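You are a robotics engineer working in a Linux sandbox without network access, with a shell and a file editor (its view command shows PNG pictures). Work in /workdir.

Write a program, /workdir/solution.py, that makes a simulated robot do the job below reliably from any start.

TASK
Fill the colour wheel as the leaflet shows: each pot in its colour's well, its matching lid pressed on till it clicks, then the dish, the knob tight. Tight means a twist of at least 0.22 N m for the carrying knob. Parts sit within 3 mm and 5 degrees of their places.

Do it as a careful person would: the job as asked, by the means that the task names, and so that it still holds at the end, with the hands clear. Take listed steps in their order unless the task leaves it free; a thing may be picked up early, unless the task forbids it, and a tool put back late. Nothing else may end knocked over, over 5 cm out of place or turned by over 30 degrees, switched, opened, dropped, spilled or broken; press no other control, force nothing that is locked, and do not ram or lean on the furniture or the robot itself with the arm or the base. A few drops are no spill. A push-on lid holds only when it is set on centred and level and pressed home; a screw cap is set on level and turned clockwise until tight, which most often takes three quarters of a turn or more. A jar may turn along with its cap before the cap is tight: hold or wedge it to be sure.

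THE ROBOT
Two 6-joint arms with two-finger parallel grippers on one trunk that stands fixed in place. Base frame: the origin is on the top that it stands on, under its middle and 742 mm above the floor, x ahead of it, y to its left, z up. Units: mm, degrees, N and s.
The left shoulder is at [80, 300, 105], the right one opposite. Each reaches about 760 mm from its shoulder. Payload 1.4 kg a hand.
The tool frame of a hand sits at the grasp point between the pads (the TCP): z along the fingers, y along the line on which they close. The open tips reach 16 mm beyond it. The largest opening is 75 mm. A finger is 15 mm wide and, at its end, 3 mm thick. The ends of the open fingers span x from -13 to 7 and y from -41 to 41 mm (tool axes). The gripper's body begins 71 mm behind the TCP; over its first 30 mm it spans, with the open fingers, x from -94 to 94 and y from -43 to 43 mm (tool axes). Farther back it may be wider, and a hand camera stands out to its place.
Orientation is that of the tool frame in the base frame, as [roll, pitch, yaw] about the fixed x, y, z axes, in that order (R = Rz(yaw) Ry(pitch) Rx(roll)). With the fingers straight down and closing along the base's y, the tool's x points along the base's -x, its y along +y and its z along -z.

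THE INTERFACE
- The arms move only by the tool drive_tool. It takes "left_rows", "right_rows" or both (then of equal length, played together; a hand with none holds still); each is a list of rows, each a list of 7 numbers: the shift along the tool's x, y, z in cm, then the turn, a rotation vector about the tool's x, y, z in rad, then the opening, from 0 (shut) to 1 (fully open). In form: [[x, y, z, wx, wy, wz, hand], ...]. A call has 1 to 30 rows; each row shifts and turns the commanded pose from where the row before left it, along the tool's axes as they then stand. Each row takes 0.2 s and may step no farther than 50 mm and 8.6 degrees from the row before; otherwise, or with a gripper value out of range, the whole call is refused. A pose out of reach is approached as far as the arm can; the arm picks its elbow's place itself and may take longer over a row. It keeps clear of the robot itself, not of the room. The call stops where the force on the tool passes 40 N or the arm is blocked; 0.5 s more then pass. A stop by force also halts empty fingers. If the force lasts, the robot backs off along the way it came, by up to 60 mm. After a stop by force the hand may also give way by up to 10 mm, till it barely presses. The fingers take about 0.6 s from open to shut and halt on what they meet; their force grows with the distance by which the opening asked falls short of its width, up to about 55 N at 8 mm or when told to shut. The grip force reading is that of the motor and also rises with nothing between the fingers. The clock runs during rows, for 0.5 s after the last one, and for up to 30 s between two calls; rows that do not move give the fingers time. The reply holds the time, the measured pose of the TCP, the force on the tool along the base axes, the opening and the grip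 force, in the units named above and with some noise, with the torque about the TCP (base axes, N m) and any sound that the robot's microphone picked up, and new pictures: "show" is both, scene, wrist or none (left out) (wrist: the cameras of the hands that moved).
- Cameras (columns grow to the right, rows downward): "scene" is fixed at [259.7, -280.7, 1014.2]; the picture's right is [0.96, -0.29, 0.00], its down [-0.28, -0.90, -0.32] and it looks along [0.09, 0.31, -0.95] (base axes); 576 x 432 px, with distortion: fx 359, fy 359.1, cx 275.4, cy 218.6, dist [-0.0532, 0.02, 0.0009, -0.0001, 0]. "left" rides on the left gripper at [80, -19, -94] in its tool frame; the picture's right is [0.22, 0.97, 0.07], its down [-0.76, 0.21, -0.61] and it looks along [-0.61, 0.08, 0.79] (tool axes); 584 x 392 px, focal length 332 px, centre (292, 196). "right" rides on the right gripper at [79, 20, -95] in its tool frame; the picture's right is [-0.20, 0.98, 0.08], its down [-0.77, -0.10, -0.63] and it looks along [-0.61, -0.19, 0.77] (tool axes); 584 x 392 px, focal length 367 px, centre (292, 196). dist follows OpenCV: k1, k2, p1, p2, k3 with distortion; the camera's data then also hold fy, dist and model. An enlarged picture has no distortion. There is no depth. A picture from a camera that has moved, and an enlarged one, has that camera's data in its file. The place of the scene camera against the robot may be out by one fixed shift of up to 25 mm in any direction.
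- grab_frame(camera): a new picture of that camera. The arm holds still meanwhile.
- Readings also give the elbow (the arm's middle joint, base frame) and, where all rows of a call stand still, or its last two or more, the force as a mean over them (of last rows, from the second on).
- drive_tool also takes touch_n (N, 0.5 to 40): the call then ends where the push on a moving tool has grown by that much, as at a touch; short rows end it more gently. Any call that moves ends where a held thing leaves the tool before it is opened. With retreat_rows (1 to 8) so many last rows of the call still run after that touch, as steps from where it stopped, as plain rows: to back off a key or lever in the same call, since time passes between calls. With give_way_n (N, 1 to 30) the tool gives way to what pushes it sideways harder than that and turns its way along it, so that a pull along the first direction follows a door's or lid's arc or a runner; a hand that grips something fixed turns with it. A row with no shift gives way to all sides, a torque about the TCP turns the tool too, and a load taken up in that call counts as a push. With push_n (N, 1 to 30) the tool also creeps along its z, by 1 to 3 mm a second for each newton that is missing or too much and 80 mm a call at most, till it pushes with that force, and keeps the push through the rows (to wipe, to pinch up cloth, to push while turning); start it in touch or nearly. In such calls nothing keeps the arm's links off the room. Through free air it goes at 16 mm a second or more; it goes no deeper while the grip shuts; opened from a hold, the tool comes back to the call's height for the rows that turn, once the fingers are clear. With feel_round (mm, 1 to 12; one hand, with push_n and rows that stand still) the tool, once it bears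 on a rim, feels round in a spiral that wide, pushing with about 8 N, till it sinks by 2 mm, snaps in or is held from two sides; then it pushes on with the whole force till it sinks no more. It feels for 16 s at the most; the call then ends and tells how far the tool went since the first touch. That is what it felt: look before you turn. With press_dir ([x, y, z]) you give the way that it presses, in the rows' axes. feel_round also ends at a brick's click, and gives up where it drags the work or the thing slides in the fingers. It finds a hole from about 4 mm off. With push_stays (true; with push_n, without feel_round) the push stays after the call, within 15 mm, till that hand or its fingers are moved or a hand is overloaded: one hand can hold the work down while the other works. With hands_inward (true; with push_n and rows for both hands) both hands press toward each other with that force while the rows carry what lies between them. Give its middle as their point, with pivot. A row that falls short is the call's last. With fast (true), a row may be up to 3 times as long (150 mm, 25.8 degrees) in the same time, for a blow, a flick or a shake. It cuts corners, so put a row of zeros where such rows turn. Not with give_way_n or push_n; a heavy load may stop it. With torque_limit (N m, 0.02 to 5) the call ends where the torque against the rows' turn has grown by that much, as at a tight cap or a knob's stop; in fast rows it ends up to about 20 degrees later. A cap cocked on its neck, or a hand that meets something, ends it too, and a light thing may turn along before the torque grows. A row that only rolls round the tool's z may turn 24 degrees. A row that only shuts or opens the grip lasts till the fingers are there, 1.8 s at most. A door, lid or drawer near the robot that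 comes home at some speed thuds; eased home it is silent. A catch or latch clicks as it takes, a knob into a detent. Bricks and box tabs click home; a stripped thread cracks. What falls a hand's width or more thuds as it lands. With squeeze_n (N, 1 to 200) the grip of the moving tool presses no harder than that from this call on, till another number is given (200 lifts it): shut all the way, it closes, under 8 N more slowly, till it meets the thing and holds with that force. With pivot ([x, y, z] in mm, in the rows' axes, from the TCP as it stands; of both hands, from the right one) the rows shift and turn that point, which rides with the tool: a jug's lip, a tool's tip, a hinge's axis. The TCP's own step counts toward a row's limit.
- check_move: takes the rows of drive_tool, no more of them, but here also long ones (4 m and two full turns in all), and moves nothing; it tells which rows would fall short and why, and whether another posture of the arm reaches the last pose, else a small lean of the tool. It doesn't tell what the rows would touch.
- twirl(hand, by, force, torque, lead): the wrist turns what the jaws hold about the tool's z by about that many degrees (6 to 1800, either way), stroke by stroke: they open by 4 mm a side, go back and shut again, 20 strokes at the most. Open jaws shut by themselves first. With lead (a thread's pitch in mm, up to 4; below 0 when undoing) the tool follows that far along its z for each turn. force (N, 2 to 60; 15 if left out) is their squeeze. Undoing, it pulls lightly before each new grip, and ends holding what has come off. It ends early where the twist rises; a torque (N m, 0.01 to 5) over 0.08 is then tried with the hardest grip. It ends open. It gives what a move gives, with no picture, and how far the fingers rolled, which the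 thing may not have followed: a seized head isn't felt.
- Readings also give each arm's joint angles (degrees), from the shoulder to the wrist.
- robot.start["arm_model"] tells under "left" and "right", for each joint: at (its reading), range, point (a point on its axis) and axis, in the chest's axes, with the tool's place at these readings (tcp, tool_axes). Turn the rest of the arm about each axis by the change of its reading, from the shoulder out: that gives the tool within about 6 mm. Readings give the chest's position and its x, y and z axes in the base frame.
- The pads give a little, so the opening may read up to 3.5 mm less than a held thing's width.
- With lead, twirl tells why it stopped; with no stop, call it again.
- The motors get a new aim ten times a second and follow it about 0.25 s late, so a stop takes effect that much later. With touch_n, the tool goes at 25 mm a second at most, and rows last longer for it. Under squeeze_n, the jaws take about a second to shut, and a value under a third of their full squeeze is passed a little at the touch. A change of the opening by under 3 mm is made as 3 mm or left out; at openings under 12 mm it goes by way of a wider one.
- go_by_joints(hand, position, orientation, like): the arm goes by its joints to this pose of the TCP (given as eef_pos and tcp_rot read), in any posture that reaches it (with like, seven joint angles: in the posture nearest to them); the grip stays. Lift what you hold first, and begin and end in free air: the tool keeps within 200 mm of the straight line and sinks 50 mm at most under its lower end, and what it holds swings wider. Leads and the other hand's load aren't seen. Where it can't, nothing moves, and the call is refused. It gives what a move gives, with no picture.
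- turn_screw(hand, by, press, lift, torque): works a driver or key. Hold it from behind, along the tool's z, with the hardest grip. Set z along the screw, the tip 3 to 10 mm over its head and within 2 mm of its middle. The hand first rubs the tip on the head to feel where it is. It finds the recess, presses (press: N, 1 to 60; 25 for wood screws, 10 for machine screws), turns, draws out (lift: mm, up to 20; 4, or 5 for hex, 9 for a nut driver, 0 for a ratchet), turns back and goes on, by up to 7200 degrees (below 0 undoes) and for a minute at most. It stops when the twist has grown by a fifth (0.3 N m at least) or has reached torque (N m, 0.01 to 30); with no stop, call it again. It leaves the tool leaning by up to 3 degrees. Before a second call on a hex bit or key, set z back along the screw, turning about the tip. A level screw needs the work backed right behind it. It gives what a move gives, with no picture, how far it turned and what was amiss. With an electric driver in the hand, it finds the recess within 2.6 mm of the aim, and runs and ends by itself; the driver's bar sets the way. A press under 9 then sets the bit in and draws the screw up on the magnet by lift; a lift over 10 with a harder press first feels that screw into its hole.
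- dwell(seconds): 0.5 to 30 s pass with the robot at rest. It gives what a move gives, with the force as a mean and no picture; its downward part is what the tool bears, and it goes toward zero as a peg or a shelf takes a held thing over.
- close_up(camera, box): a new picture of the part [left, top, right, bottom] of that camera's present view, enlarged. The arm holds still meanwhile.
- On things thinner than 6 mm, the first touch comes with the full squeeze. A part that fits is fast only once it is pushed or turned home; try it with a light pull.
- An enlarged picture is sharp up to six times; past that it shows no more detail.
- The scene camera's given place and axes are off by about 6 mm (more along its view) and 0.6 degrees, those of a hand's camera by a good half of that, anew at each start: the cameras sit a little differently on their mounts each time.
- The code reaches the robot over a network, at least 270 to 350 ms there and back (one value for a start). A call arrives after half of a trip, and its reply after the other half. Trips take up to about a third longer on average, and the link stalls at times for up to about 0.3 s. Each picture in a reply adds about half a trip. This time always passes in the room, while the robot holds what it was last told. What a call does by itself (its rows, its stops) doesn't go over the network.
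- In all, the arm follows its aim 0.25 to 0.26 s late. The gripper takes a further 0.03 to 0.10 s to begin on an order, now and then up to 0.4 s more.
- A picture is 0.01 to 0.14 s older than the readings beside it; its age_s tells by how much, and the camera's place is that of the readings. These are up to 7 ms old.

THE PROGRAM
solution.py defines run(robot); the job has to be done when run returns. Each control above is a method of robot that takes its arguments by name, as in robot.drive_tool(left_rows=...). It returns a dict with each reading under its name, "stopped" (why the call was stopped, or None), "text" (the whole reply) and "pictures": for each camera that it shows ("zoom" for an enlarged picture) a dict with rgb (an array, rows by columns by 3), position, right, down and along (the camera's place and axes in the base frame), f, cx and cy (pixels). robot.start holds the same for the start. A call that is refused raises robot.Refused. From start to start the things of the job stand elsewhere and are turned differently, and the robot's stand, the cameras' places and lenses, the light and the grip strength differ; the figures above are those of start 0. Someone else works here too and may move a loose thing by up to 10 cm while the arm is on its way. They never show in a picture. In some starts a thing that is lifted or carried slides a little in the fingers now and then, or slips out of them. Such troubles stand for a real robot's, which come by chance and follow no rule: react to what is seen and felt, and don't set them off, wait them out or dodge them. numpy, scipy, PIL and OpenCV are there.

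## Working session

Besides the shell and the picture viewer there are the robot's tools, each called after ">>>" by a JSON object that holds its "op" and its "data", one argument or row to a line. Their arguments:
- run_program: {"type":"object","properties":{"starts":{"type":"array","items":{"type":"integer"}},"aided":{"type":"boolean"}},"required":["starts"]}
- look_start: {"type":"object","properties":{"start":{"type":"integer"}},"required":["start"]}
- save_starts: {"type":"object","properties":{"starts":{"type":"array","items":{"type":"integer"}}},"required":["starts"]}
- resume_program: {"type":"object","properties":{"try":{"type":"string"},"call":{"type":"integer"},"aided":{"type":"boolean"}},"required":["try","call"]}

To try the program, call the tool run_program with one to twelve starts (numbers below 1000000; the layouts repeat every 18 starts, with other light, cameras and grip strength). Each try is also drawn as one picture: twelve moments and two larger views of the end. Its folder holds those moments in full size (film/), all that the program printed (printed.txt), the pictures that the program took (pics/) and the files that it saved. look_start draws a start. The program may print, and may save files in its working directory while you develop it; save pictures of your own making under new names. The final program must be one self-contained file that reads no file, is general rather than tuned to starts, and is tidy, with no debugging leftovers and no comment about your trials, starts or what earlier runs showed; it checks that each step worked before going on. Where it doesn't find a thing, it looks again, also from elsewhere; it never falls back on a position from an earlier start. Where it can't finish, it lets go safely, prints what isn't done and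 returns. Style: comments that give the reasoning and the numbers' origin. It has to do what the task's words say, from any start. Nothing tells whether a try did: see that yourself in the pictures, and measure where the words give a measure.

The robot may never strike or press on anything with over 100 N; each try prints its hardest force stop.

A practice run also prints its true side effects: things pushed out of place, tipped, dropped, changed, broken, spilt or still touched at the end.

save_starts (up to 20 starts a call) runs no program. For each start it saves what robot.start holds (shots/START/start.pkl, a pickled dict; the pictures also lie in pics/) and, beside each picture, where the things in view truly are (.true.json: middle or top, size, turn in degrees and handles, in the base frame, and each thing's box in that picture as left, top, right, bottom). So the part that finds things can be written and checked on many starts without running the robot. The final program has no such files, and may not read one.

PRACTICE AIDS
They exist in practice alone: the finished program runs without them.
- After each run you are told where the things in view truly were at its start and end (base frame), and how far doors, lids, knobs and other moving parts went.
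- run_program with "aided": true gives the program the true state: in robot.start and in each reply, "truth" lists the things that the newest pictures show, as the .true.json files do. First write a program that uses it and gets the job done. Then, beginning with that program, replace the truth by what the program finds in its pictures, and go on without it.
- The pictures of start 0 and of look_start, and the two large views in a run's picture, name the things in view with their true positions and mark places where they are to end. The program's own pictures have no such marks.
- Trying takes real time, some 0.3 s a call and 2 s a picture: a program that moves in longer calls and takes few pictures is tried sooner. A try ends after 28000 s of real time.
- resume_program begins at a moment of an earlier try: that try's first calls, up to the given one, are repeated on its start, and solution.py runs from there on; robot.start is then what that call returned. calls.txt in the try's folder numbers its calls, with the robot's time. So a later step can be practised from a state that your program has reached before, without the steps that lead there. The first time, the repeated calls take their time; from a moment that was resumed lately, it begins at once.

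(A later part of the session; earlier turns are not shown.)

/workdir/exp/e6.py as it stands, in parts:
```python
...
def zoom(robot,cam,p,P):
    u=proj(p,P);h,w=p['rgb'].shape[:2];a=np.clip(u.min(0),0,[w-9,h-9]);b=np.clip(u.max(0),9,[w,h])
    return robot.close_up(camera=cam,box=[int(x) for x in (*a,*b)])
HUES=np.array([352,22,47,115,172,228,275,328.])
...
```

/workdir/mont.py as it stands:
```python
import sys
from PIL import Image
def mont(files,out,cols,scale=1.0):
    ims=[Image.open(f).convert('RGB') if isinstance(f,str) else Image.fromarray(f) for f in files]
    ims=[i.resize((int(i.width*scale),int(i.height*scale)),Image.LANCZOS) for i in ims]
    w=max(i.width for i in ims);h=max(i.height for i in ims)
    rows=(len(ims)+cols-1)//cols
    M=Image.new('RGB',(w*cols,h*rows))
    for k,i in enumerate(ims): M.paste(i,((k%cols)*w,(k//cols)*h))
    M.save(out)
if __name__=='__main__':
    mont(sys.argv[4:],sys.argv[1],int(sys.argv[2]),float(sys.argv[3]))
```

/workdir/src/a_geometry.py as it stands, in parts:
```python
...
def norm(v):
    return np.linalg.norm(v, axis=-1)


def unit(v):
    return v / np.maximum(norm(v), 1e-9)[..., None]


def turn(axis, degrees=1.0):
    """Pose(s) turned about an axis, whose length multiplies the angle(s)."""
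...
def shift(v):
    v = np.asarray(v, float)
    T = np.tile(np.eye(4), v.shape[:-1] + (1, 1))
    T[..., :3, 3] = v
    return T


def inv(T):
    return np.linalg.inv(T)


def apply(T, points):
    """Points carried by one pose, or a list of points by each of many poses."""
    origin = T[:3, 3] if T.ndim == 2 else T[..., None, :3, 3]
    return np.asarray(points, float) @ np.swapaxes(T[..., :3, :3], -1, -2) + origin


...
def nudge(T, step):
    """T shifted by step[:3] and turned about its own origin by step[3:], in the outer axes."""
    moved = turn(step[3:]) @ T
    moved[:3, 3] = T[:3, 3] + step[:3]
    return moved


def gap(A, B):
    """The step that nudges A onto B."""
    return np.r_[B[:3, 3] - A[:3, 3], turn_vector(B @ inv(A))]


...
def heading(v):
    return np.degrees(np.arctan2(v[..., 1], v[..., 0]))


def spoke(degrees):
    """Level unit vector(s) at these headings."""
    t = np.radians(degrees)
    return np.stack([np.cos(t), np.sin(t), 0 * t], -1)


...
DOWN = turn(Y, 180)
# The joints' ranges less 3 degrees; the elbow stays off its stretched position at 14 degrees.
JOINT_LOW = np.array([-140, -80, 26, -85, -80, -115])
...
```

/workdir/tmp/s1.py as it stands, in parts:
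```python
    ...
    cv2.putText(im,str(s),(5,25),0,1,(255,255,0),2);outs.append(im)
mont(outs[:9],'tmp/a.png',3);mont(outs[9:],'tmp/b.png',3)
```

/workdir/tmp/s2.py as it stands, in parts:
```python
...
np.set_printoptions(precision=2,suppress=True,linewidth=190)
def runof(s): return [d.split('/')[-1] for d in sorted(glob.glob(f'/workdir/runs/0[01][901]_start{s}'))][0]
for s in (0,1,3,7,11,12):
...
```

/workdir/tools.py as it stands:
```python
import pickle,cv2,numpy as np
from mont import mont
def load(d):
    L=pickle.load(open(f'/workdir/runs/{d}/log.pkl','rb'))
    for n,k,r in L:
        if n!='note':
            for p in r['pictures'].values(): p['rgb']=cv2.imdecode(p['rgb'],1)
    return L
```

View /workdir/tmp/a.png

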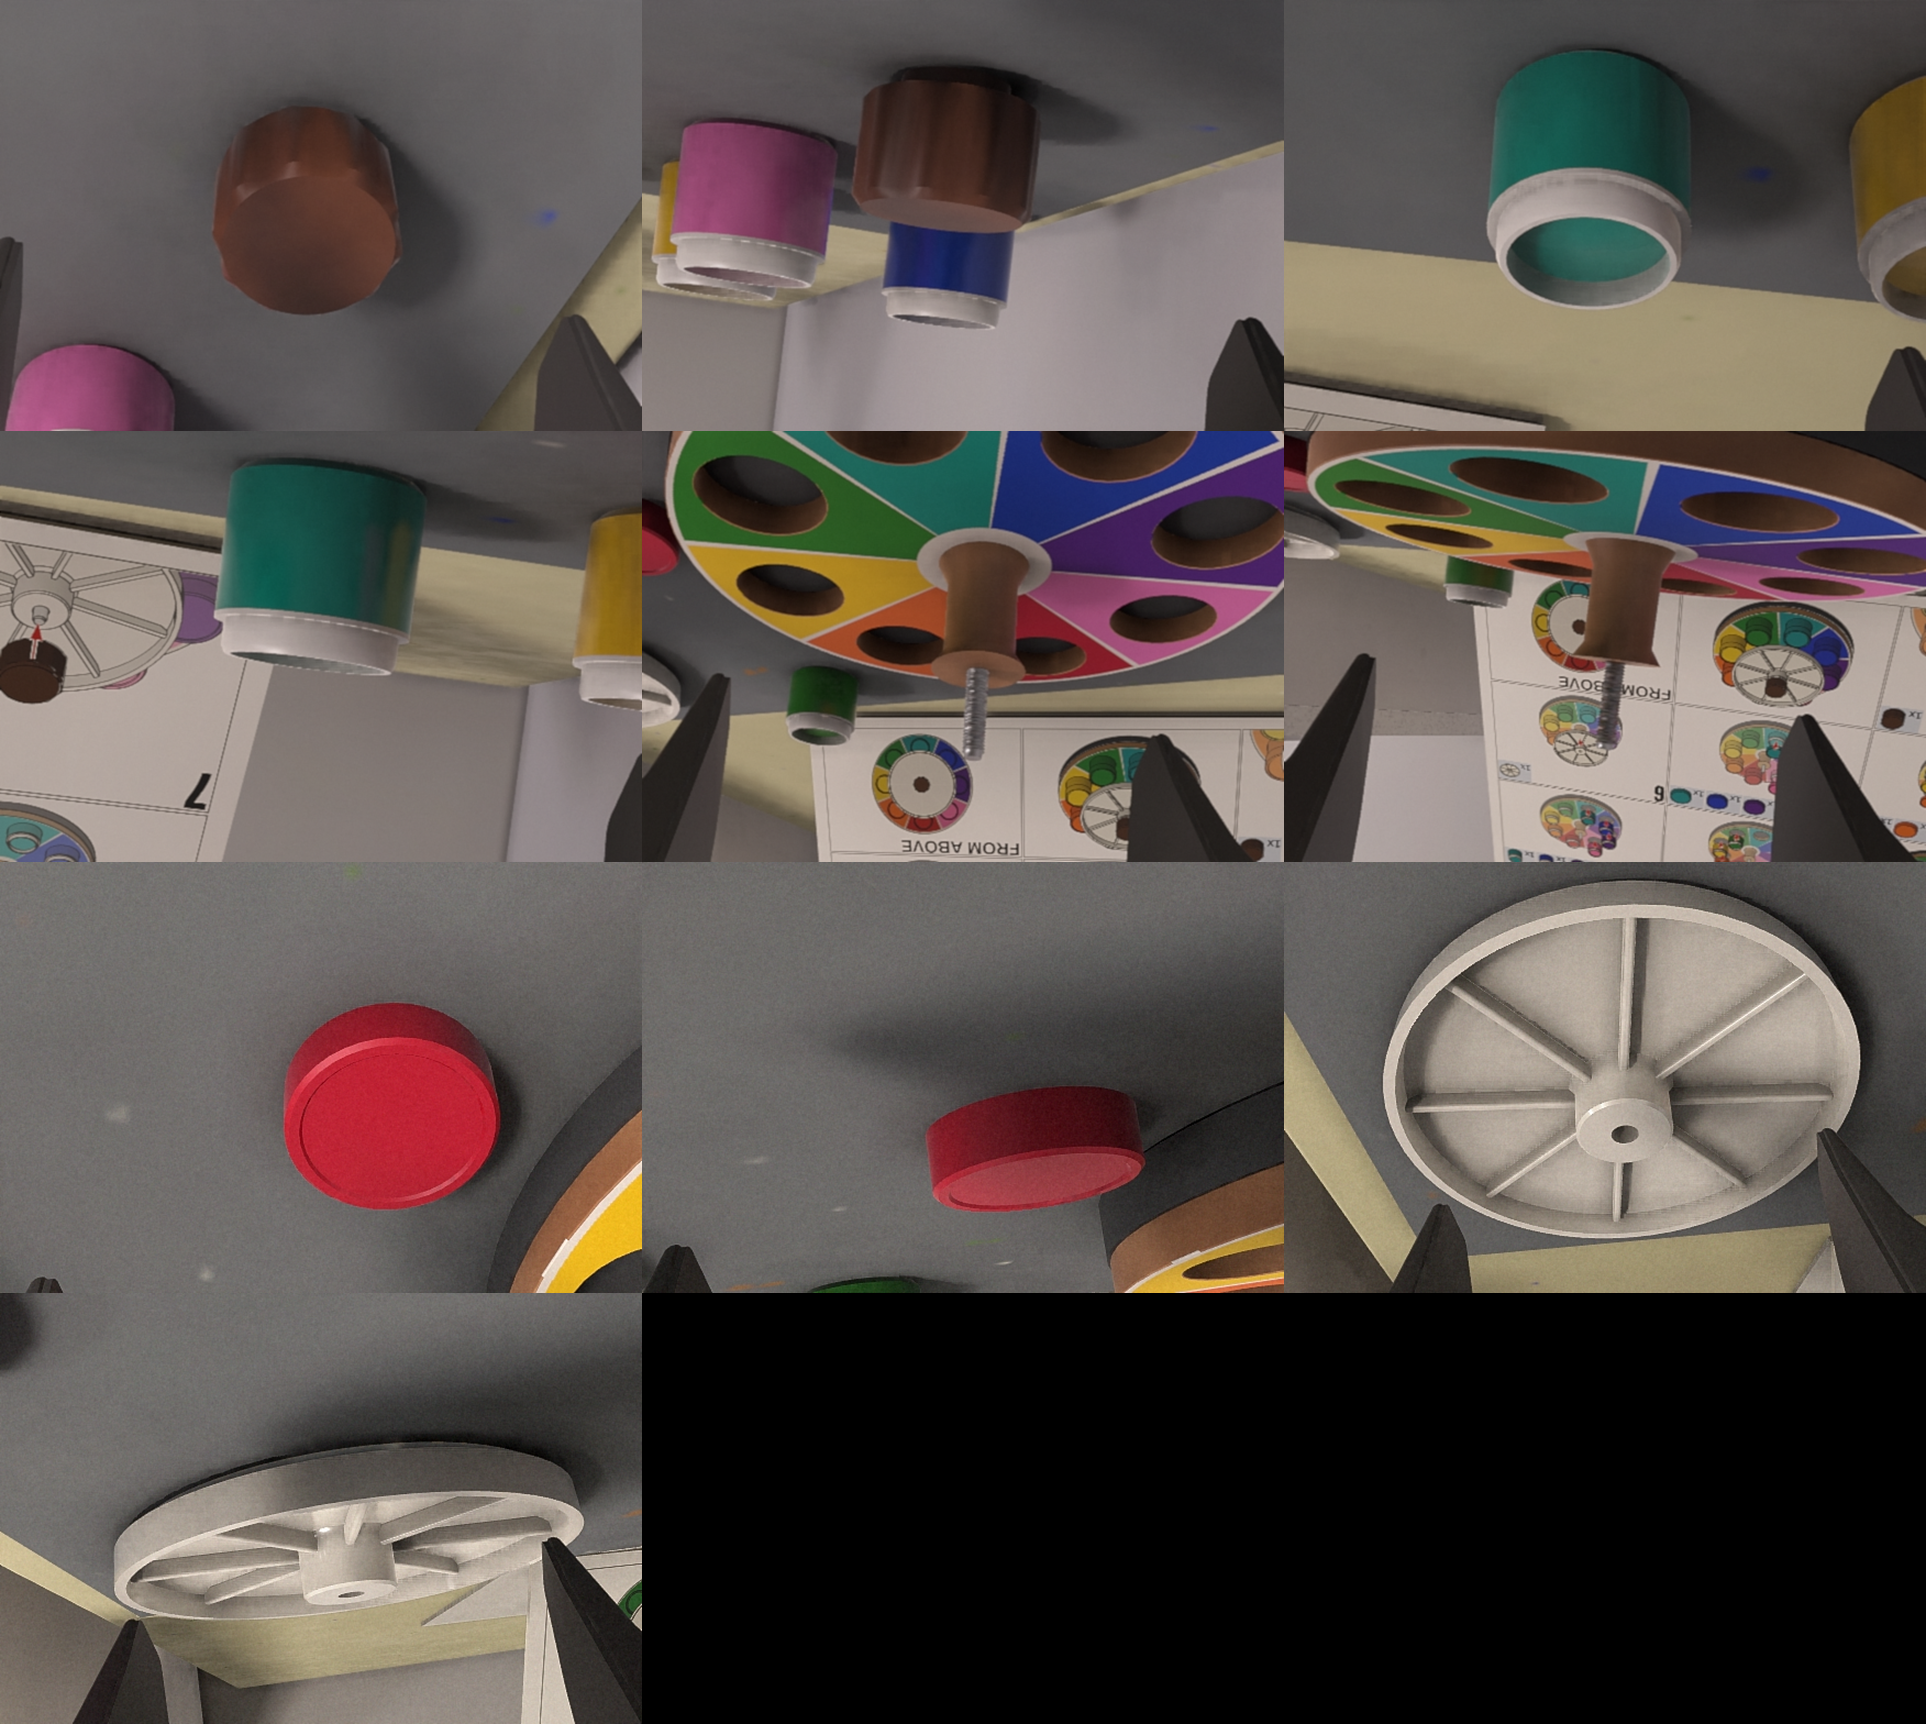

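```bash
cd /workdir && cat > src/b_vision.py <<'E'
# ---------------------------------------------------------------------------
# Seeing. A thing is measured by sliding the outline of its model onto the edges in a
# hand camera's picture. The scene camera isn't used: the arms often fill its view.
# ---------------------------------------------------------------------------

# A point of an outline. Its tint weighs red, green and blue into a value that rises
# toward "inward"; with a width, the value dips along a line that wide instead.
EDGE = np.dtype([("at", float, 3), ("along", float, 3), ("inward", float, 3), ("tint", float, 3), ("width", float)])
AROUND = spoke(np.arange(0, 360, 7.5))
WHITE = np.ones(3) / 3


def edges(at, along, inward, tint, width=0.0):
    made = np.zeros(len(at), EDGE)
    for field, value in zip(EDGE.names, (at, along, inward, tint, width)):
        made[field] = value
    return made


def ring(radius, height, inward, tint, shown=True):
    whole = edges(radius * AROUND + height * Z, np.cross(Z, AROUND), inward, tint)
    return whole[np.broadcast_to(shown, len(whole))]


def flanks(eye, radius, low, high, tint):
    """The two straight sides of a cylinder's silhouette."""
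    heights = np.arange(low + 2, high - 1, 2.5)[:, None] * Z
    half = np.degrees(np.arccos(min(1, radius / max(norm(eye[:2]), 1))))
    sides = [edges(radius * out + heights, Z, -out, tint) for out in spoke(heading(eye) + np.array([-half, half]))]
    return np.concatenate(sides)[:None if half > 45 else 0]


def cylinder_end(eye, radius, height, facing, tint, bevel=0.0):
    """The arc of a cylinder's silhouette at its end that faces up (1) or down (-1)."""
    near = AROUND @ eye > radius
    if (eye[2] - height) * facing > 0:
        return ring(radius - bevel, height, -AROUND, tint, ~near)
    return ring(radius - bevel, height, -facing * Z, tint, near)


def chroma(rgb):
    """Colour less its grey part. Its direction outlasts shade and glare."""
    return rgb - rgb.mean(-1, keepdims=True)


def hue_tint(degrees):
    return unit(np.cos(np.radians(np.asarray(degrees)[..., None] - [0, 120, 240])))


def sample(image, pixels):
    grid = pixels.astype(np.float32)
    return cv2.remap(image, grid[..., 0], grid[..., 1], cv2.INTER_LINEAR, borderMode=cv2.BORDER_REPLICATE)


class View:
    """A picture, its camera's pose, and a mask of where nothing known blocks the sight."""

    def __init__(self, picture, pose, balance):
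        self.rgb = (picture["rgb"] * balance).astype(np.float32)
        self.focal = picture["f"]
        self.centre = np.array([picture["cx"], picture["cy"]]) - 0.5  # counted from a pixel's middle
        self.pose = pose
        self.clear = np.zeros(self.rgb.shape[:2], np.float32)
        self.clear[3:-3, 3:-3] = 1

    @property
    def eye(self):
        return self.pose[:3, 3]

    def pixels(self, points):
        ahead = apply(inv(self.pose), points)
        return ahead[..., :2] / np.maximum(ahead[..., 2:], 5) * self.focal + self.centre

    def ground(self, pixel, height):
        """Where a pixel's ray comes down to this height."""
        ray = self.pose[:3, :3] @ np.r_[(pixel - self.centre) / self.focal, 1]
        return self.eye + ray * (height - self.eye[2]) / min(ray[2], -0.01)

    def sees(self, points):
        return sample(self.clear, self.pixels(points).reshape(1, -1, 2))[0] > 0.5

    def behind(self, bodies, border=3):
        """This view with convex bodies, given by their corners, masked out."""
        view = copy.copy(self)
        view.clear = self.clear.copy()
        for corners in bodies:
            if apply(inv(self.pose), corners)[:, 2].max() > 5:
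                hull = cv2.convexHull(self.pixels(corners).round().astype(np.int32))
                cv2.fillConvexPoly(view.clear, hull, 0)
                cv2.polylines(view.clear, [hull], True, 0, 2 * border)
        return view

    def hues(self):
        """Each pixel's chroma direction, faded out where it is nearly grey or blocked."""
        rgb = cv2.GaussianBlur(self.rgb, (0, 0), 0.8)
        colour = chroma(rgb)
        # Table, mat and walls stay under 0.25 in this measure of saturation.
        weight = np.clip((norm(colour) / (rgb.max(-1) + 15) - 0.17) / 0.12, 0, 1) * self.clear
        return unit(colour) * weight[..., None]

    def find(self, outline, pose, reach):
        """Looks for each visible point's edge within reach (mm) across it.

        Gives the points, the pixels of their edges, the normals there, and which were found.
        """
        outline = outline[self.sees(apply(pose, outline["at"]))]
        if not len(outline):
            return np.zeros((0, 3)), np.zeros((0, 2)), np.zeros((0, 2)), np.zeros(0, bool)
        at, width = outline["at"], outline["width"]
        here = self.pixels(apply(pose, at))
        along, inward = (10 * (self.pixels(apply(pose, at + 0.1 * outline[way])) - here) for way in ("along", "inward"))
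        normal = unit(along[:, ::-1] * [1, -1])
        stretch = (normal * inward).sum(1)
        normal[stretch < 0] *= -1
        span = np.clip(reach * self.focal / norm(apply(pose, at) - self.eye), 2, 30)
        # Steps of half a pixel; wide lines get longer ones, so that one filter suits all.
        step = np.maximum(0.5, width * abs(stretch) / 4)
        count = int(2 * span.max()) + 8
        offsets = step[:, None] * np.arange(-count, count + 1)
        rgb = sample(self.rgb, here[:, None] + normal[:, None] * offsets[..., None])
        value = (rgb * outline["tint"][:, None]).sum(-1)
        response = np.where(width[:, None] > 0, 4 * gaussian_filter1d(value, 2, order=2), gaussian_filter1d(value, 1.6, order=1))
        peaks = (response == maximum_filter1d(response, 3)) & (abs(offsets) <= span[:, None])
        liking = peaks * response / (1 + (offsets / span[:, None]) ** 2)
        rows, best = np.arange(len(at)), liking[:, 1:-1].argmax(1) + 1
        before, peak, after = (response[rows, best + k] for k in (-1, 0, 1))
        between = np.clip(0.5 * (before - after) / np.minimum(before - 2 * peak + after, -1e-6), -1, 1)
        # Grain alone gives responses of up to about 1.
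        return at, here + normal * (offsets[rows, best] + between * step)[:, None], normal, liking[rows, best] > 1.3


def fit(outline, views, pose, spread, reach):
    """Slides an outline (a function of the camera's place) onto the pictures' edges.

    spread is how far the pose may be out, as (x, y, z, three turns); reach how far off its
    edges are sought at first. Gives the pose, the edge points met and those in sight.
    """
    start = pose
    stiffness = np.diag(np.asarray(spread, float) ** -2.0)
    for span in np.geomspace(reach, 0.8, 3 + int(np.log2(reach))):
        sightings = [(view, *view.find(outline(apply(inv(pose), view.eye)), pose, span)) for view in views]
        for _ in range(4):
            system, pull, met, seen = stiffness.copy(), stiffness @ gap(pose, start), 0, 0
            for view, at, pixels, normal, found in sightings:
                points = apply(pose, at)
                now = view.pixels(points)
                miss = ((pixels - now) * normal).sum(1)
                depth = np.maximum(apply(inv(view.pose), points)[:, 2], 5)
                slope = np.c_[normal * view.focal, -((now - view.centre) * normal).sum(1)]
                slope = slope / depth[:, None] @ view.pose[:3, :3].T
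                jacobian = np.c_[slope, np.radians(np.cross(points - pose[:3, 3], slope))]
                usual = np.maximum(0.6, 0.3 * span * view.focal / depth)
                weight = found / (1 + (miss / usual) ** 2) / usual
                system += jacobian.T * weight @ jacobian
                pull += jacobian.T @ (weight * miss)
                met += (found & (abs(miss) < 1.5 * usual)).sum()
                seen += len(at)
            pose = nudge(pose, np.linalg.solve(system, pull))
    return pose, met, seen


E
sed -i '1i import copy\n' src/a_geometry.py
cat > src/c_things.py <<'E'
# ---------------------------------------------------------------------------
# The things. Their sizes were measured in close-up pictures; a kit is larger or smaller
# as a whole by a few percent. Each pose lies in the middle of the thing's underside.
# ---------------------------------------------------------------------------

# In the leaflet's order, which runs clockwise round the wheel.
COLOURS = ("red", "orange", "yellow", "green", "teal", "blue", "purple", "pink")
TINTS = hue_tint([352, 22, 47, 115, 172, 228, 275, 328])


class Thing:
    def __init__(self, name, tint=WHITE):
        self.name, self.tint = name, tint
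        self.scale = 1.0
        self.pose = None
        self.hand = None  # the arm that holds it
        self.home = False

    def outline(self, eye):
        outline = np.concatenate(self.sketch(eye / self.scale))
        outline["at"] *= self.scale
        return outline

    def solids(self):
        """(radius, foot, top) of the cylinders that it is made of."""
        return np.array(self.SOLIDS) * self.scale

    def bodies(self, pose=None):
        pose = self.pose if pose is None else pose
        return [apply(pose, np.r_[radius * AROUND + low * Z, radius * AROUND + high * Z]) for radius, low, high in self.solids()]


class Pot(Thing):
    SOLIDS = [(19.9, 0, 29.5), (17.7, 29.5, 37)]
    D = dict(r=19.6, h0=0.3, h1=27.5, ro=17.7, ri=15.8, hp=27, hf=29.5)

    def sketch(self, eye):
        d = self.D
        parts = [cylinder_end(eye, d["r"], d["h0"], -1, self.tint), flanks(eye, d["r"], 0, 27, self.tint),
                 ring(19.9, d["h1"], -Z, self.tint, AROUND @ eye > 25), cylinder_end(eye, d["ro"], 37, 1, WHITE)]
        if eye[2] > 45:
            paint = d["ri"] * AROUND + d["hp"] * Z
            at_mouth = paint + (eye - paint) * (37 - d["hp"]) / (eye[2] - d["hp"])
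            shown = norm(at_mouth[:, :2]) < d["ri"]
            parts += [ring(d["ri"], d["hp"], -AROUND, self.tint, shown),
                      ring(d["ri"], 37, -AROUND, self.tint - WHITE / 2, AROUND @ eye > d["ri"])]
        return parts


class Lid(Thing):
    SOLIDS = [(21.3, 0, 12.6)]
    D = dict(r=21.3, h=12.6, b=0.7)

    def sketch(self, eye):
        d = self.D
        return [cylinder_end(eye, d["r"], 0, -1, self.tint), flanks(eye, d["r"], 0, 12, self.tint),
                cylinder_end(eye, d["r"], d["h"], 1, self.tint, d["b"])]


class Dish(Thing):
    SOLIDS = [(75, 0, 15), (15, 0, 23.4)]
    D = dict(r=75, h=15, ri=71.5, h0=3, r0=74, rh=15, rb=4.3)

    def sketch(self, eye):
        d = self.D
        return [ring(d["r"], d["h"], -AROUND, WHITE), ring(d["ri"], d["h"], AROUND, WHITE), cylinder_end(eye, d["r0"], d["h0"], -1, WHITE),
                ring(d["rh"], 23.4, -AROUND, WHITE), ring(d["rb"], 23.4, AROUND, WHITE)[::2]]


class Knob(Thing):
    SOLIDS = [(18, 4.5, 27.4), (12, 0, 4.5)]
    D = dict(r=17.5, h0=4.5, r0=17, b=2, rb=12)

    def sketch(self, eye):
        d = self.D
        return [cylinder_end(eye, d["r0"], d["h0"], -1, self.tint), flanks(eye, d["r"], 5, 26, self.tint),
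                cylinder_end(eye, d["r"], 27.4, 1, self.tint, d["b"])]


class Wheel(Thing):
    FACE = 25.0
    SOLIDS = [(111, 0, FACE), (17, 0, 72), (4, 0, 100.3)]
    D = dict(R=81.5, r=21.2, Ro=108.3)

    def sketch(self, eye):
        d = self.D
        parts = []
        for k, tint in enumerate(TINTS):
            well = ring(d["r"], self.FACE, AROUND, tint)[::2]
            well["at"] += d["R"] * spoke(-45 * k)
            border, rim = spoke(22.5 - 45 * k), spoke(np.arange(-18, 19, 3) - 45 * k)
            line = np.arange(32, 105, 5)[:, None] * border + self.FACE * Z
            parts += [well, edges(line, border, np.cross(Z, border), unit(tint + TINTS[k - 1]), 2.0),
                      edges(d["Ro"] * rim + self.FACE * Z, np.cross(Z, rim), -rim, tint)]
        return parts

    def spot(self, views, around, extent, turns):
        """Matches the sectors' hues in a plan of the pictures. Gives the likeness and the pose."""
        def plan(half):
            steps = np.arange(-half, half + 1, 4.0)
            return np.stack(np.meshgrid(steps, steps, [self.FACE], indexing="ij"), -1)[:, :, 0]

        field, face = plan(extent + 108), plan(108)
        hues = sum(sample(view.hues(), view.pixels(apply(around, field))) for view in views)
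        hues /= np.maximum(norm(hues), 1)[..., None]
        matches = []
        for yaw in turns:
            sector = np.round((yaw - heading(face)) / 45).astype(int) % 8
            out, from_well = norm(face[..., :2]), norm((face - 81.5 * spoke(yaw - 45 * sector))[..., :2])
            painted = (out > 25) & (out < 107) & (from_well > 21)
            pattern = painted[..., None] * (TINTS[sector] - TINTS.mean(0)) / painted.sum()
            likeness = cv2.matchTemplate(hues, pattern.astype(np.float32), cv2.TM_CCORR)
            i, j = np.unravel_index(likeness.argmax(), likeness.shape)
            matches.append((likeness.max(), around @ shift([4 * i - extent, 4 * j - extent, 0]) @ turn(Z, yaw)))
        return max(matches, key=lambda match: match[0])


E
cat > lib.py <<'E'
import sys,glob,pickle,os,time;sys.path[:0]=['/workdir']
from tools import *
for _f in sorted(glob.glob('/workdir/src/[a-z]_*.py')): exec(compile(open(_f).read(),_f,'exec'))
np.set_printoptions(precision=2,suppress=True,linewidth=190)
def note(*a): print(*[round(float(x),2) if isinstance(x,(float,np.floating)) else x for x in a])
def keep(*a): pass
def runof(s): return [d.split('/')[-1] for d in sorted(glob.glob(f'/workdir/runs/0[01][901]_start{s}'))][0]
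def campose(p):
    U,_,V=np.linalg.svd(np.c_[p['right'],p['down'],p['along']]);T=shift(p['position']);T[:3,:3]=U@V;return T
def draw(view,items,k=2,crop=None):
    im=cv2.resize(np.clip(view.rgb*(.75+.25*view.clear[...,None]),0,255).astype('u1'),None,fx=k,fy=k,interpolation=cv2.INTER_CUBIC)
    for it in items:
        if isinstance(it,tuple):
            t,T=it;at,px,n,ok=view.find(t.outline(apply(inv(T),view.eye)),T,.8);P=apply(T,at);ok=ok&(norm(view.pixels(P)-px)<1)
        else: P=it;ok=[2]*len(P)
        for u,o in zip(view.pixels(P),ok): cv2.circle(im,tuple(int(x) for x in np.round(((u+.5)*k-.5)*4)),5,[(255,0,0),(0,255,0),(0,255,255)][int(o)],-1,cv2.LINE_AA,2)
    if crop is not None:
        u=(view.pixels(crop[0])*k).astype(int);r=crop[1];im=np.pad(im,((r,r),(r,r),(0,0)));u=np.clip(u,0,[im.shape[1]-2*r,im.shape[0]-2*r]);im=im[u[1]:u[1]+2*r,u[0]:u[0]+2*r]
    return np.ascontiguousarray(im)
def label(im,s): cv2.putText(im,s,(3,14),0,.5,(255,255,0),1,cv2.LINE_AA);return im
E
cat > tmp/s4.py <<'E'
from lib import *
L=load('013_start10');Z_=[r['pictures']['zoom'] for n,k,r in L if n=='close_up'];V=[View(p,campose(p),1) for p in Z_];outs=[]
def dims(t,vs,Ts,keys):
    for L_ in (2.5,1.5,1,.6):
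        S=[v.find(t.outline(apply(inv(T),v.eye)),T,L_) for v,T in zip(vs,Ts)];rows=[];rhs=[]
        for i,(v,T,(at,px,n,ok)) in enumerate(zip(vs,Ts,S)):
            u=v.pixels(apply(T,at));J=np.zeros((len(at),6*len(vs)+len(keys)))
            for j in range(6): J[:,6*i+j]=((v.pixels(apply(nudge(T,np.eye(6)[j]*.01),at))-u)*n).sum(1)*100
            for j,k in enumerate(keys):
                t.D[k]+=.01;a=t.outline(apply(inv(T),v.eye))['at'];t.D[k]-=.01;d=norm(at[:,None]-a);a=np.where(d.min(1)[:,None]<.05,a[d.argmin(1)],at);J[:,6*len(vs)+j]=((v.pixels(apply(T,a))-u)*n).sum(1)*100
            rows.append(J[ok]);rhs.append(((px-u)*n).sum(1)[ok])
        J=np.vstack(rows);r=np.concatenate(rhs);R=least_squares(lambda x:np.r_[J@x-r,.2*x],np.zeros(J.shape[1]),loss='cauchy',f_scale=L_)
        Ts=[nudge(T,R.x[6*i:6*i+6]) for i,T in enumerate(Ts)]
        for j,k in enumerate(keys): t.D[k]+=R.x[6*len(vs)+j]
    print(t.name,{k:round(float(x),2) for k,x in t.D.items()},np.median(abs(R.fun)).round(2),[T[:3,2] for T in Ts]);return Ts
for t,idx,pix,h,keys in((Knob('k',hue_tint(15)-.45*WHITE),(0,1),((305,210),(305,155)),15,'h0 r0 b'),(Pot('p',TINTS[4]),(2,3),((305,180),(318,135)),18,'r h1 ro ri hp'),(Lid('l',TINTS[0]),(6,7),((392,243),(392,286)),6,'h b'),(Dish('d'),(8,9),((340,225),(347,250)),10,'h ri h0 r0 rh rb')):
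    t.scale=.978;Ts=[]
    for i,u in zip(idx,pix):
        v=V[i];ray=unit(v.ground(np.array(u)/1.1,0)-v.eye);c=[fit(t.outline,[v],shift(v.eye+ray*D-h*Z),[20]*3+[5]*3,6) for D in range(190,290,10)];T,m,s=max(c,key=lambda c:c[1]);Ts.append(T)
    Ts=dims(t,[V[i] for i in idx],Ts,keys.split())
    for i,T in zip(idx,Ts): outs.append(draw(V[i],[(t,T)]+([apply(T,12*.978*AROUND)] if t.name=='k' else []),1))
w=Wheel('w');w.scale=.978
for i in(4,5):
    v=V[i];T=w.spot([v],shift([491,71,4])@turn(Z,3),80,[0])[1];T,m,s=max([fit(w.outline,[v],nudge(T,np.r_[unit(T[:3,3]-v.eye)*d,0,0,0]),[20]*3+[5]*3,10) for d in(-30,0,30,60)],key=lambda c:c[1]);print(m,s);T,=dims(w,[v],[T],['r','Ro'])
    S=T@np.diag([.978]*3+[1])
    cv2.imwrite(f'tmp/w{i}.png',draw(v,[(w,T),apply(S,15*AROUND+72*Z),apply(S,4*AROUND[::4]+100.3*Z),apply(S,111*AROUND+13*Z)]+[apply(S,20.7*AROUND+13*Z+81.5*spoke(-45*k)) for k in(2,3,6)],2)[...,::-1])
mont(outs,'tmp/a.png',3);mont(['tmp/w4.png','tmp/w5.png'],'tmp/b.png',1)
E
OMP_NUM_THREADS=1 PYTHONPATH=. python3 tmp/s4.py
```

```text
Traceback (most recent call last):
  File "/workdir/tmp/s4.py", line 1, in <module>
    from lib import *
  File "/workdir/lib.py", line 2, in <module>
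    from tools import *
  File "/workdir/tools.py", line 1, in <module>
    import pickle,cv2,numpy as np
ModuleNotFoundError: No module named 'cv2'
```

View /workdir/tmp/a.png

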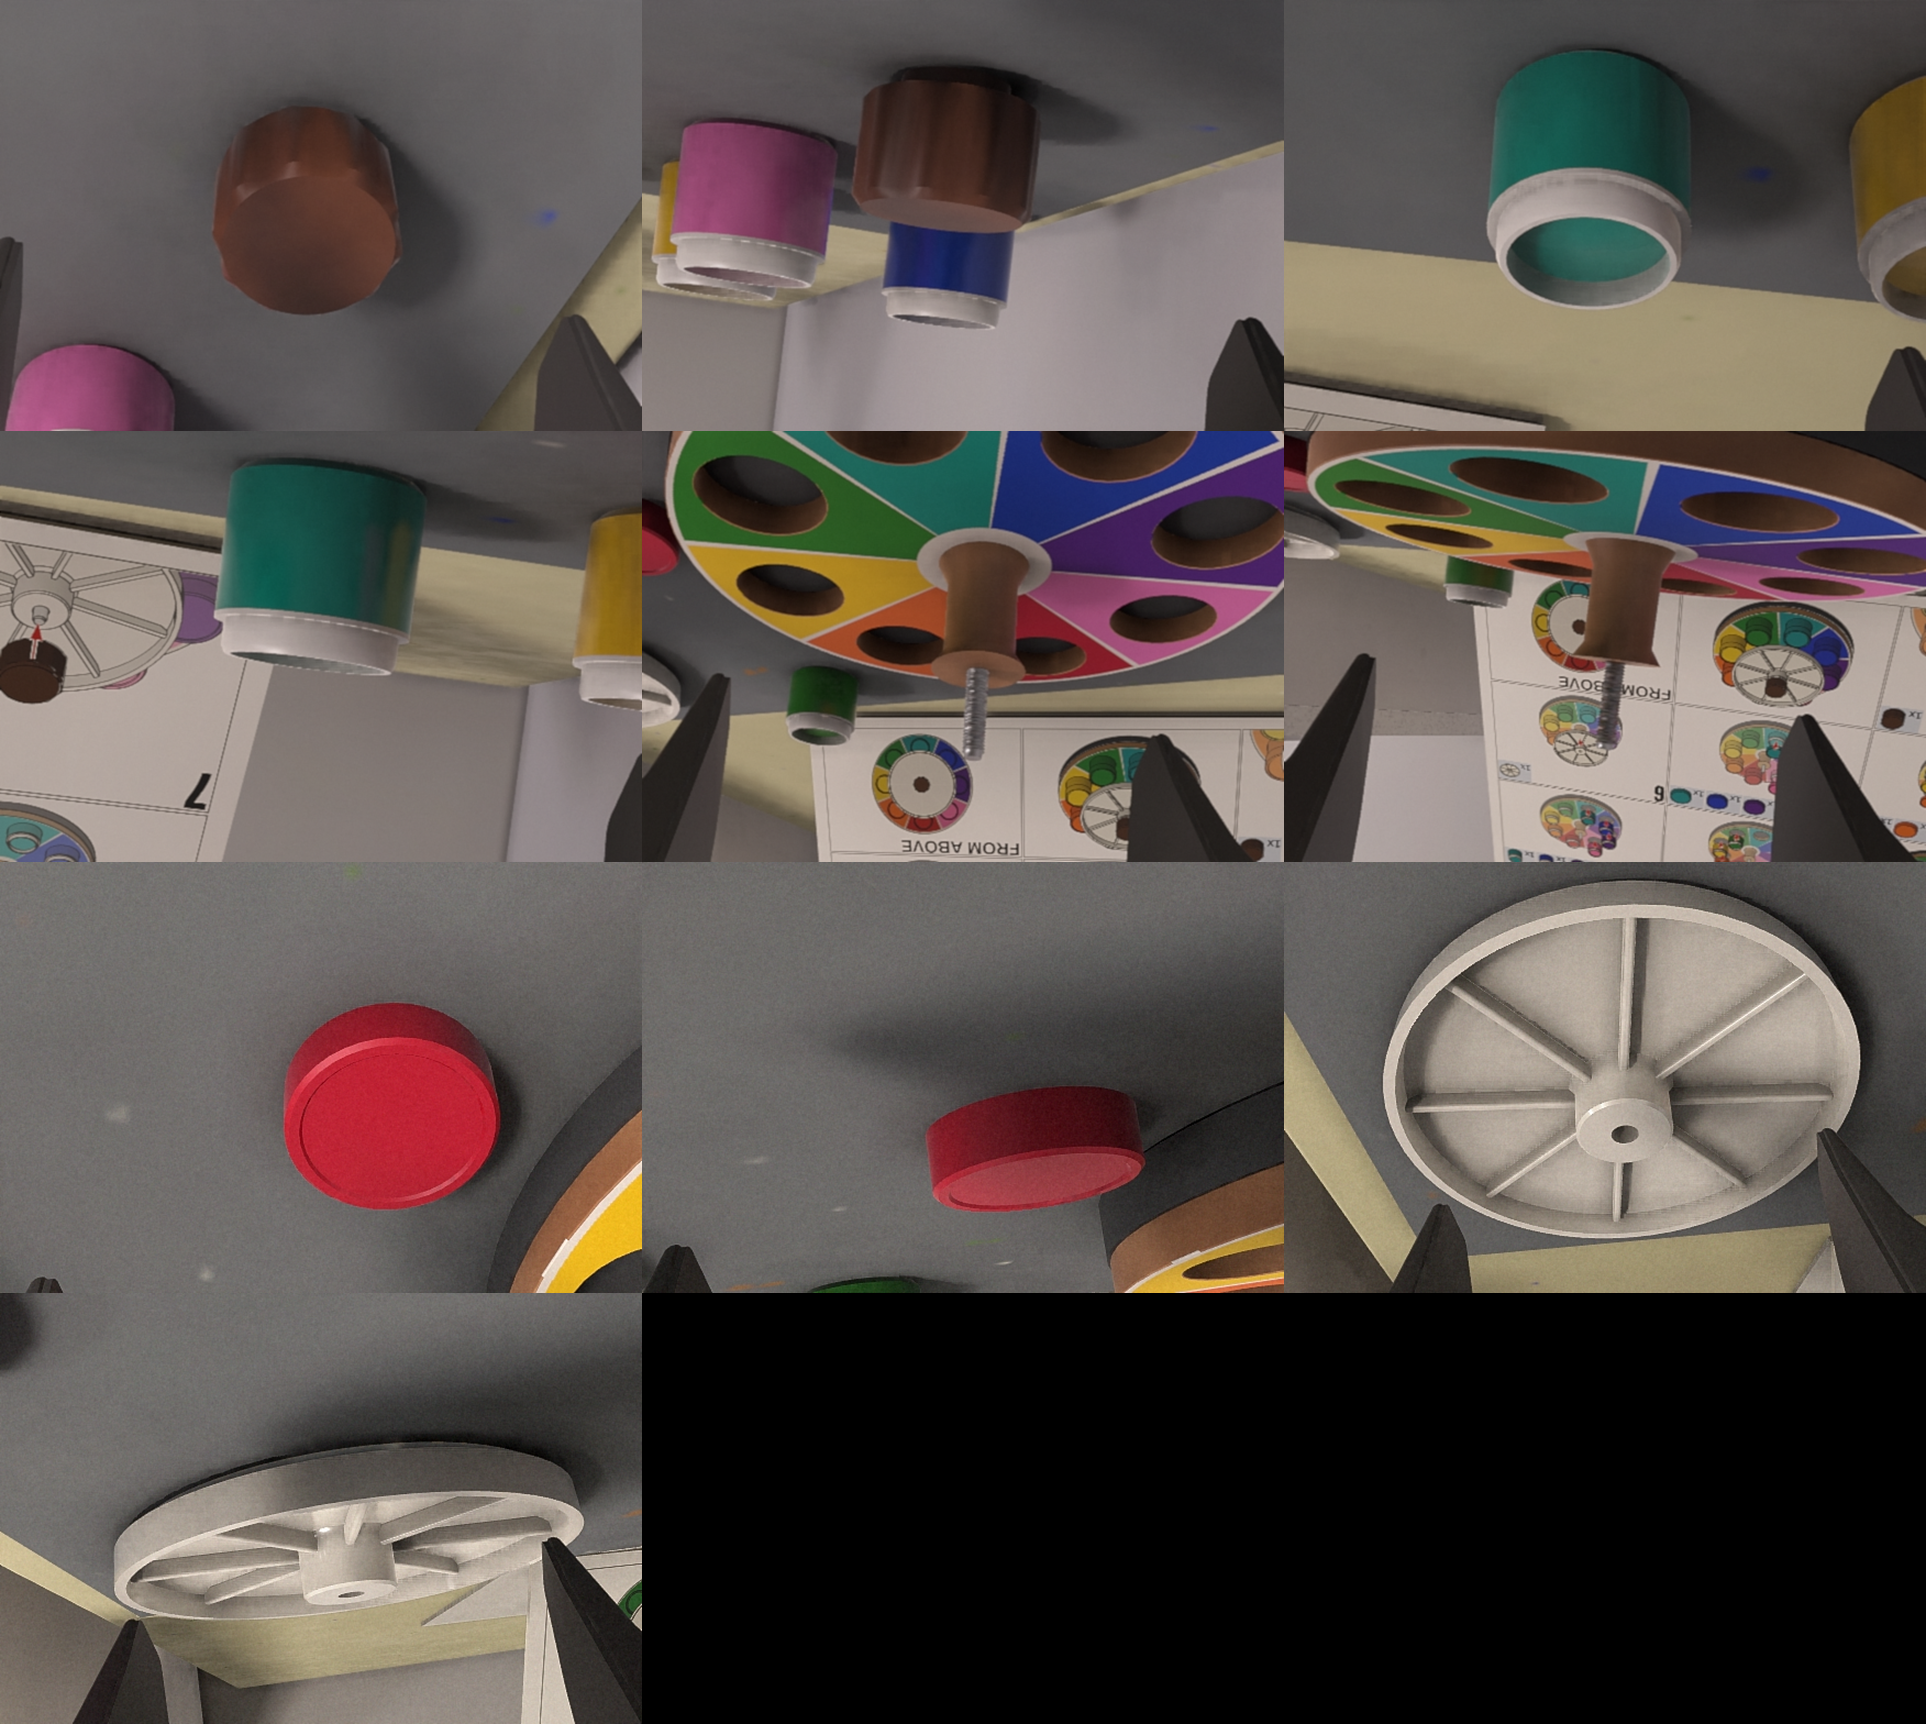

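View /workdir/tmp/b.png

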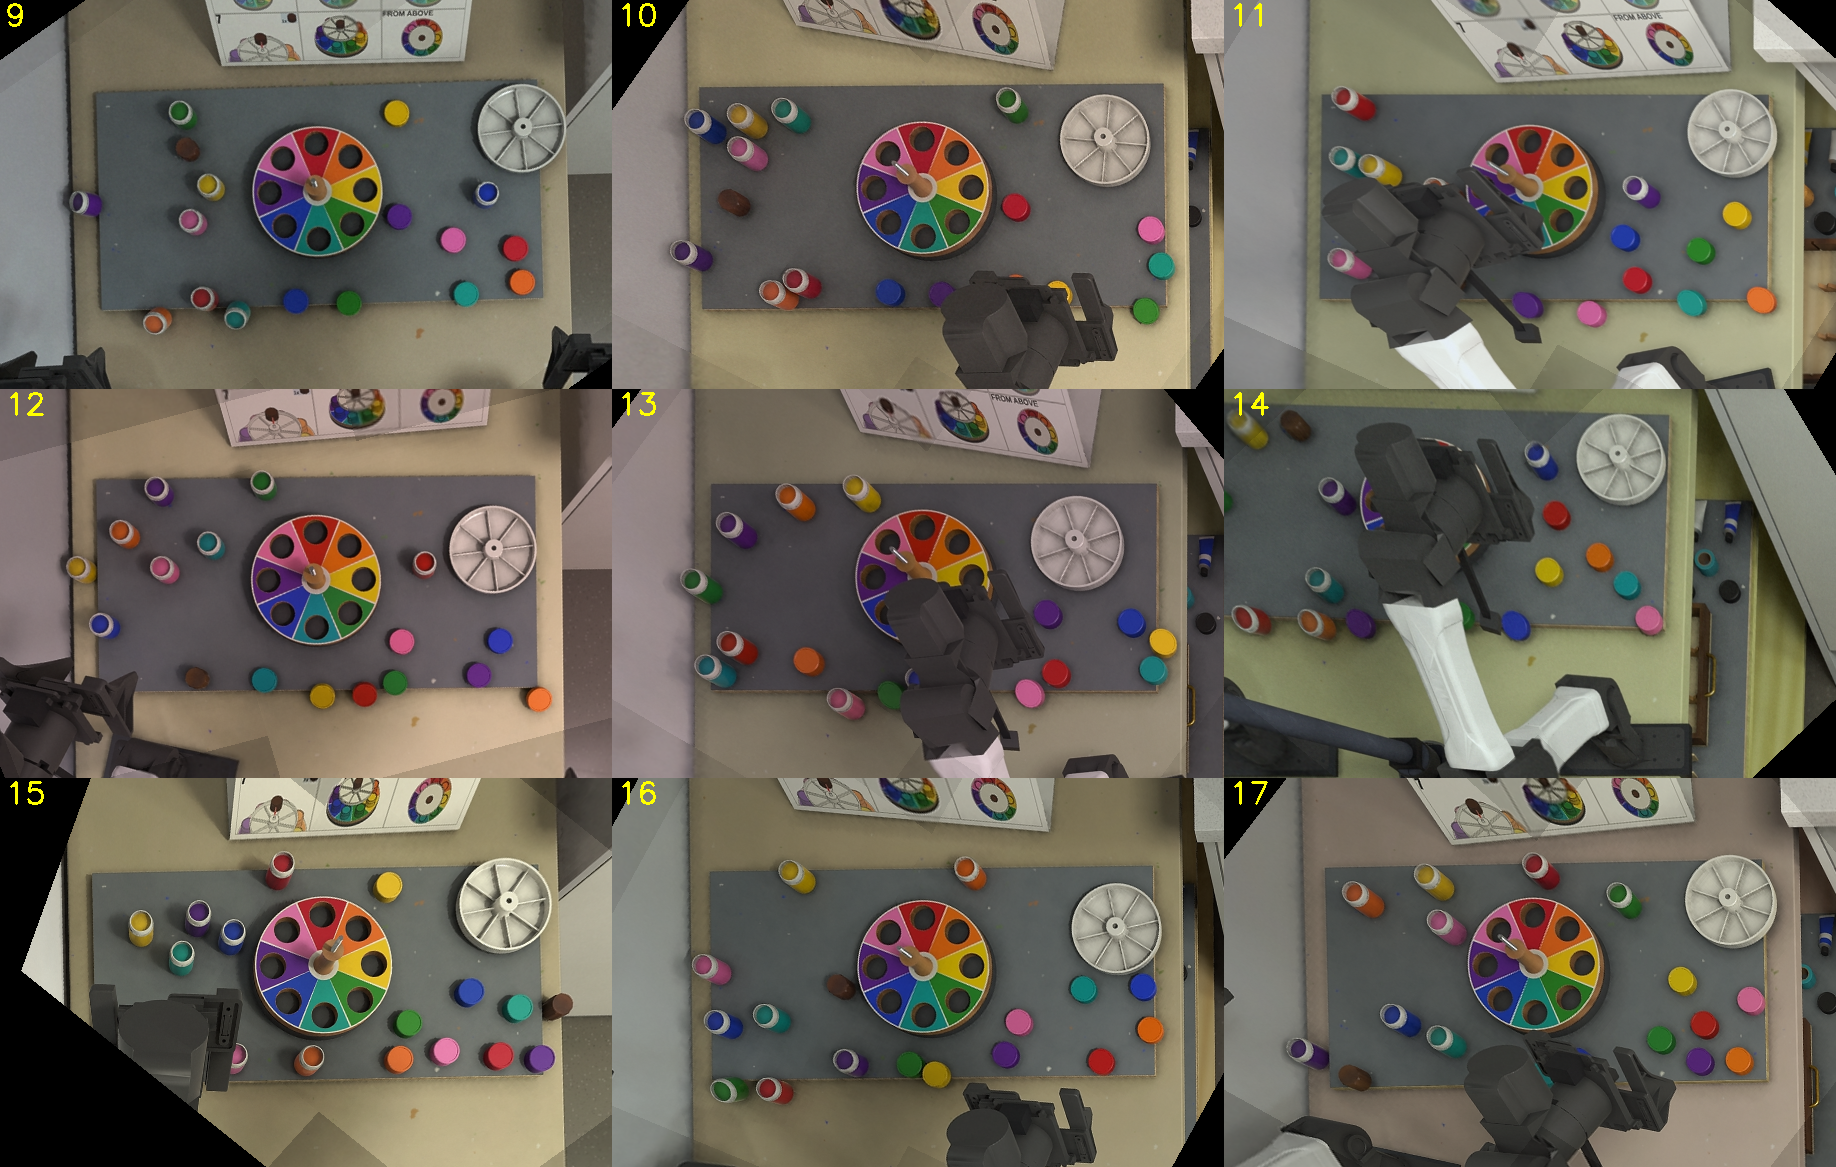

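```bash
cd /workdir && cat > py <<'E'
#!/bin/bash
rm -f /workdir/tmp/a.png /workdir/tmp/b.png
OMP_NUM_THREADS=1 OPENBLAS_NUM_THREADS=1 PYTHONPATH=$PYTHONPATH:/workdir exec python3 "$@"
E
chmod +x py; ./py tmp/s4.py
```

```text
k {'r': 17.5, 'h0': 3.97, 'r0': 16.78, 'b': 1.4, 'rb': 12.0} 0.33 [array([0.17, 0.04, 0.98]), array([ 0.02, -0.01,  1.  ])]
p {'r': 20.59, 'h0': 0.3, 'h1': 28.43, 'ro': 17.65, 'ri': 16.35, 'hp': 27.0, 'hf': 29.5} 0.18 [array([0.05, 0.  , 1.  ]), array([ 0.05, -0.01,  1.  ])]
l {'r': 21.3, 'h': 11.82, 'b': 0.04} 0.14 [array([-0.04, -0.05,  1.  ]), array([-0.06, -0.07,  1.  ])]
d {'r': 75.0, 'h': 15.72, 'ri': 71.43, 'h0': 3.92, 'r0': 73.92, 'rh': 15.72, 'rb': 4.22} 0.24 [array([-0.06, -0.03,  1.  ]), array([-0.06, -0.04,  1.  ])]
301 334
w {'R': 81.5, 'r': 21.35, 'Ro': 108.45} 0.19 [array([ 0.05, -0.02,  1.  ])]
352 398
w {'R': 81.5, 'r': 21.27, 'Ro': 108.44} 0.21 [array([ 0.05, -0.03,  1.  ])]
```

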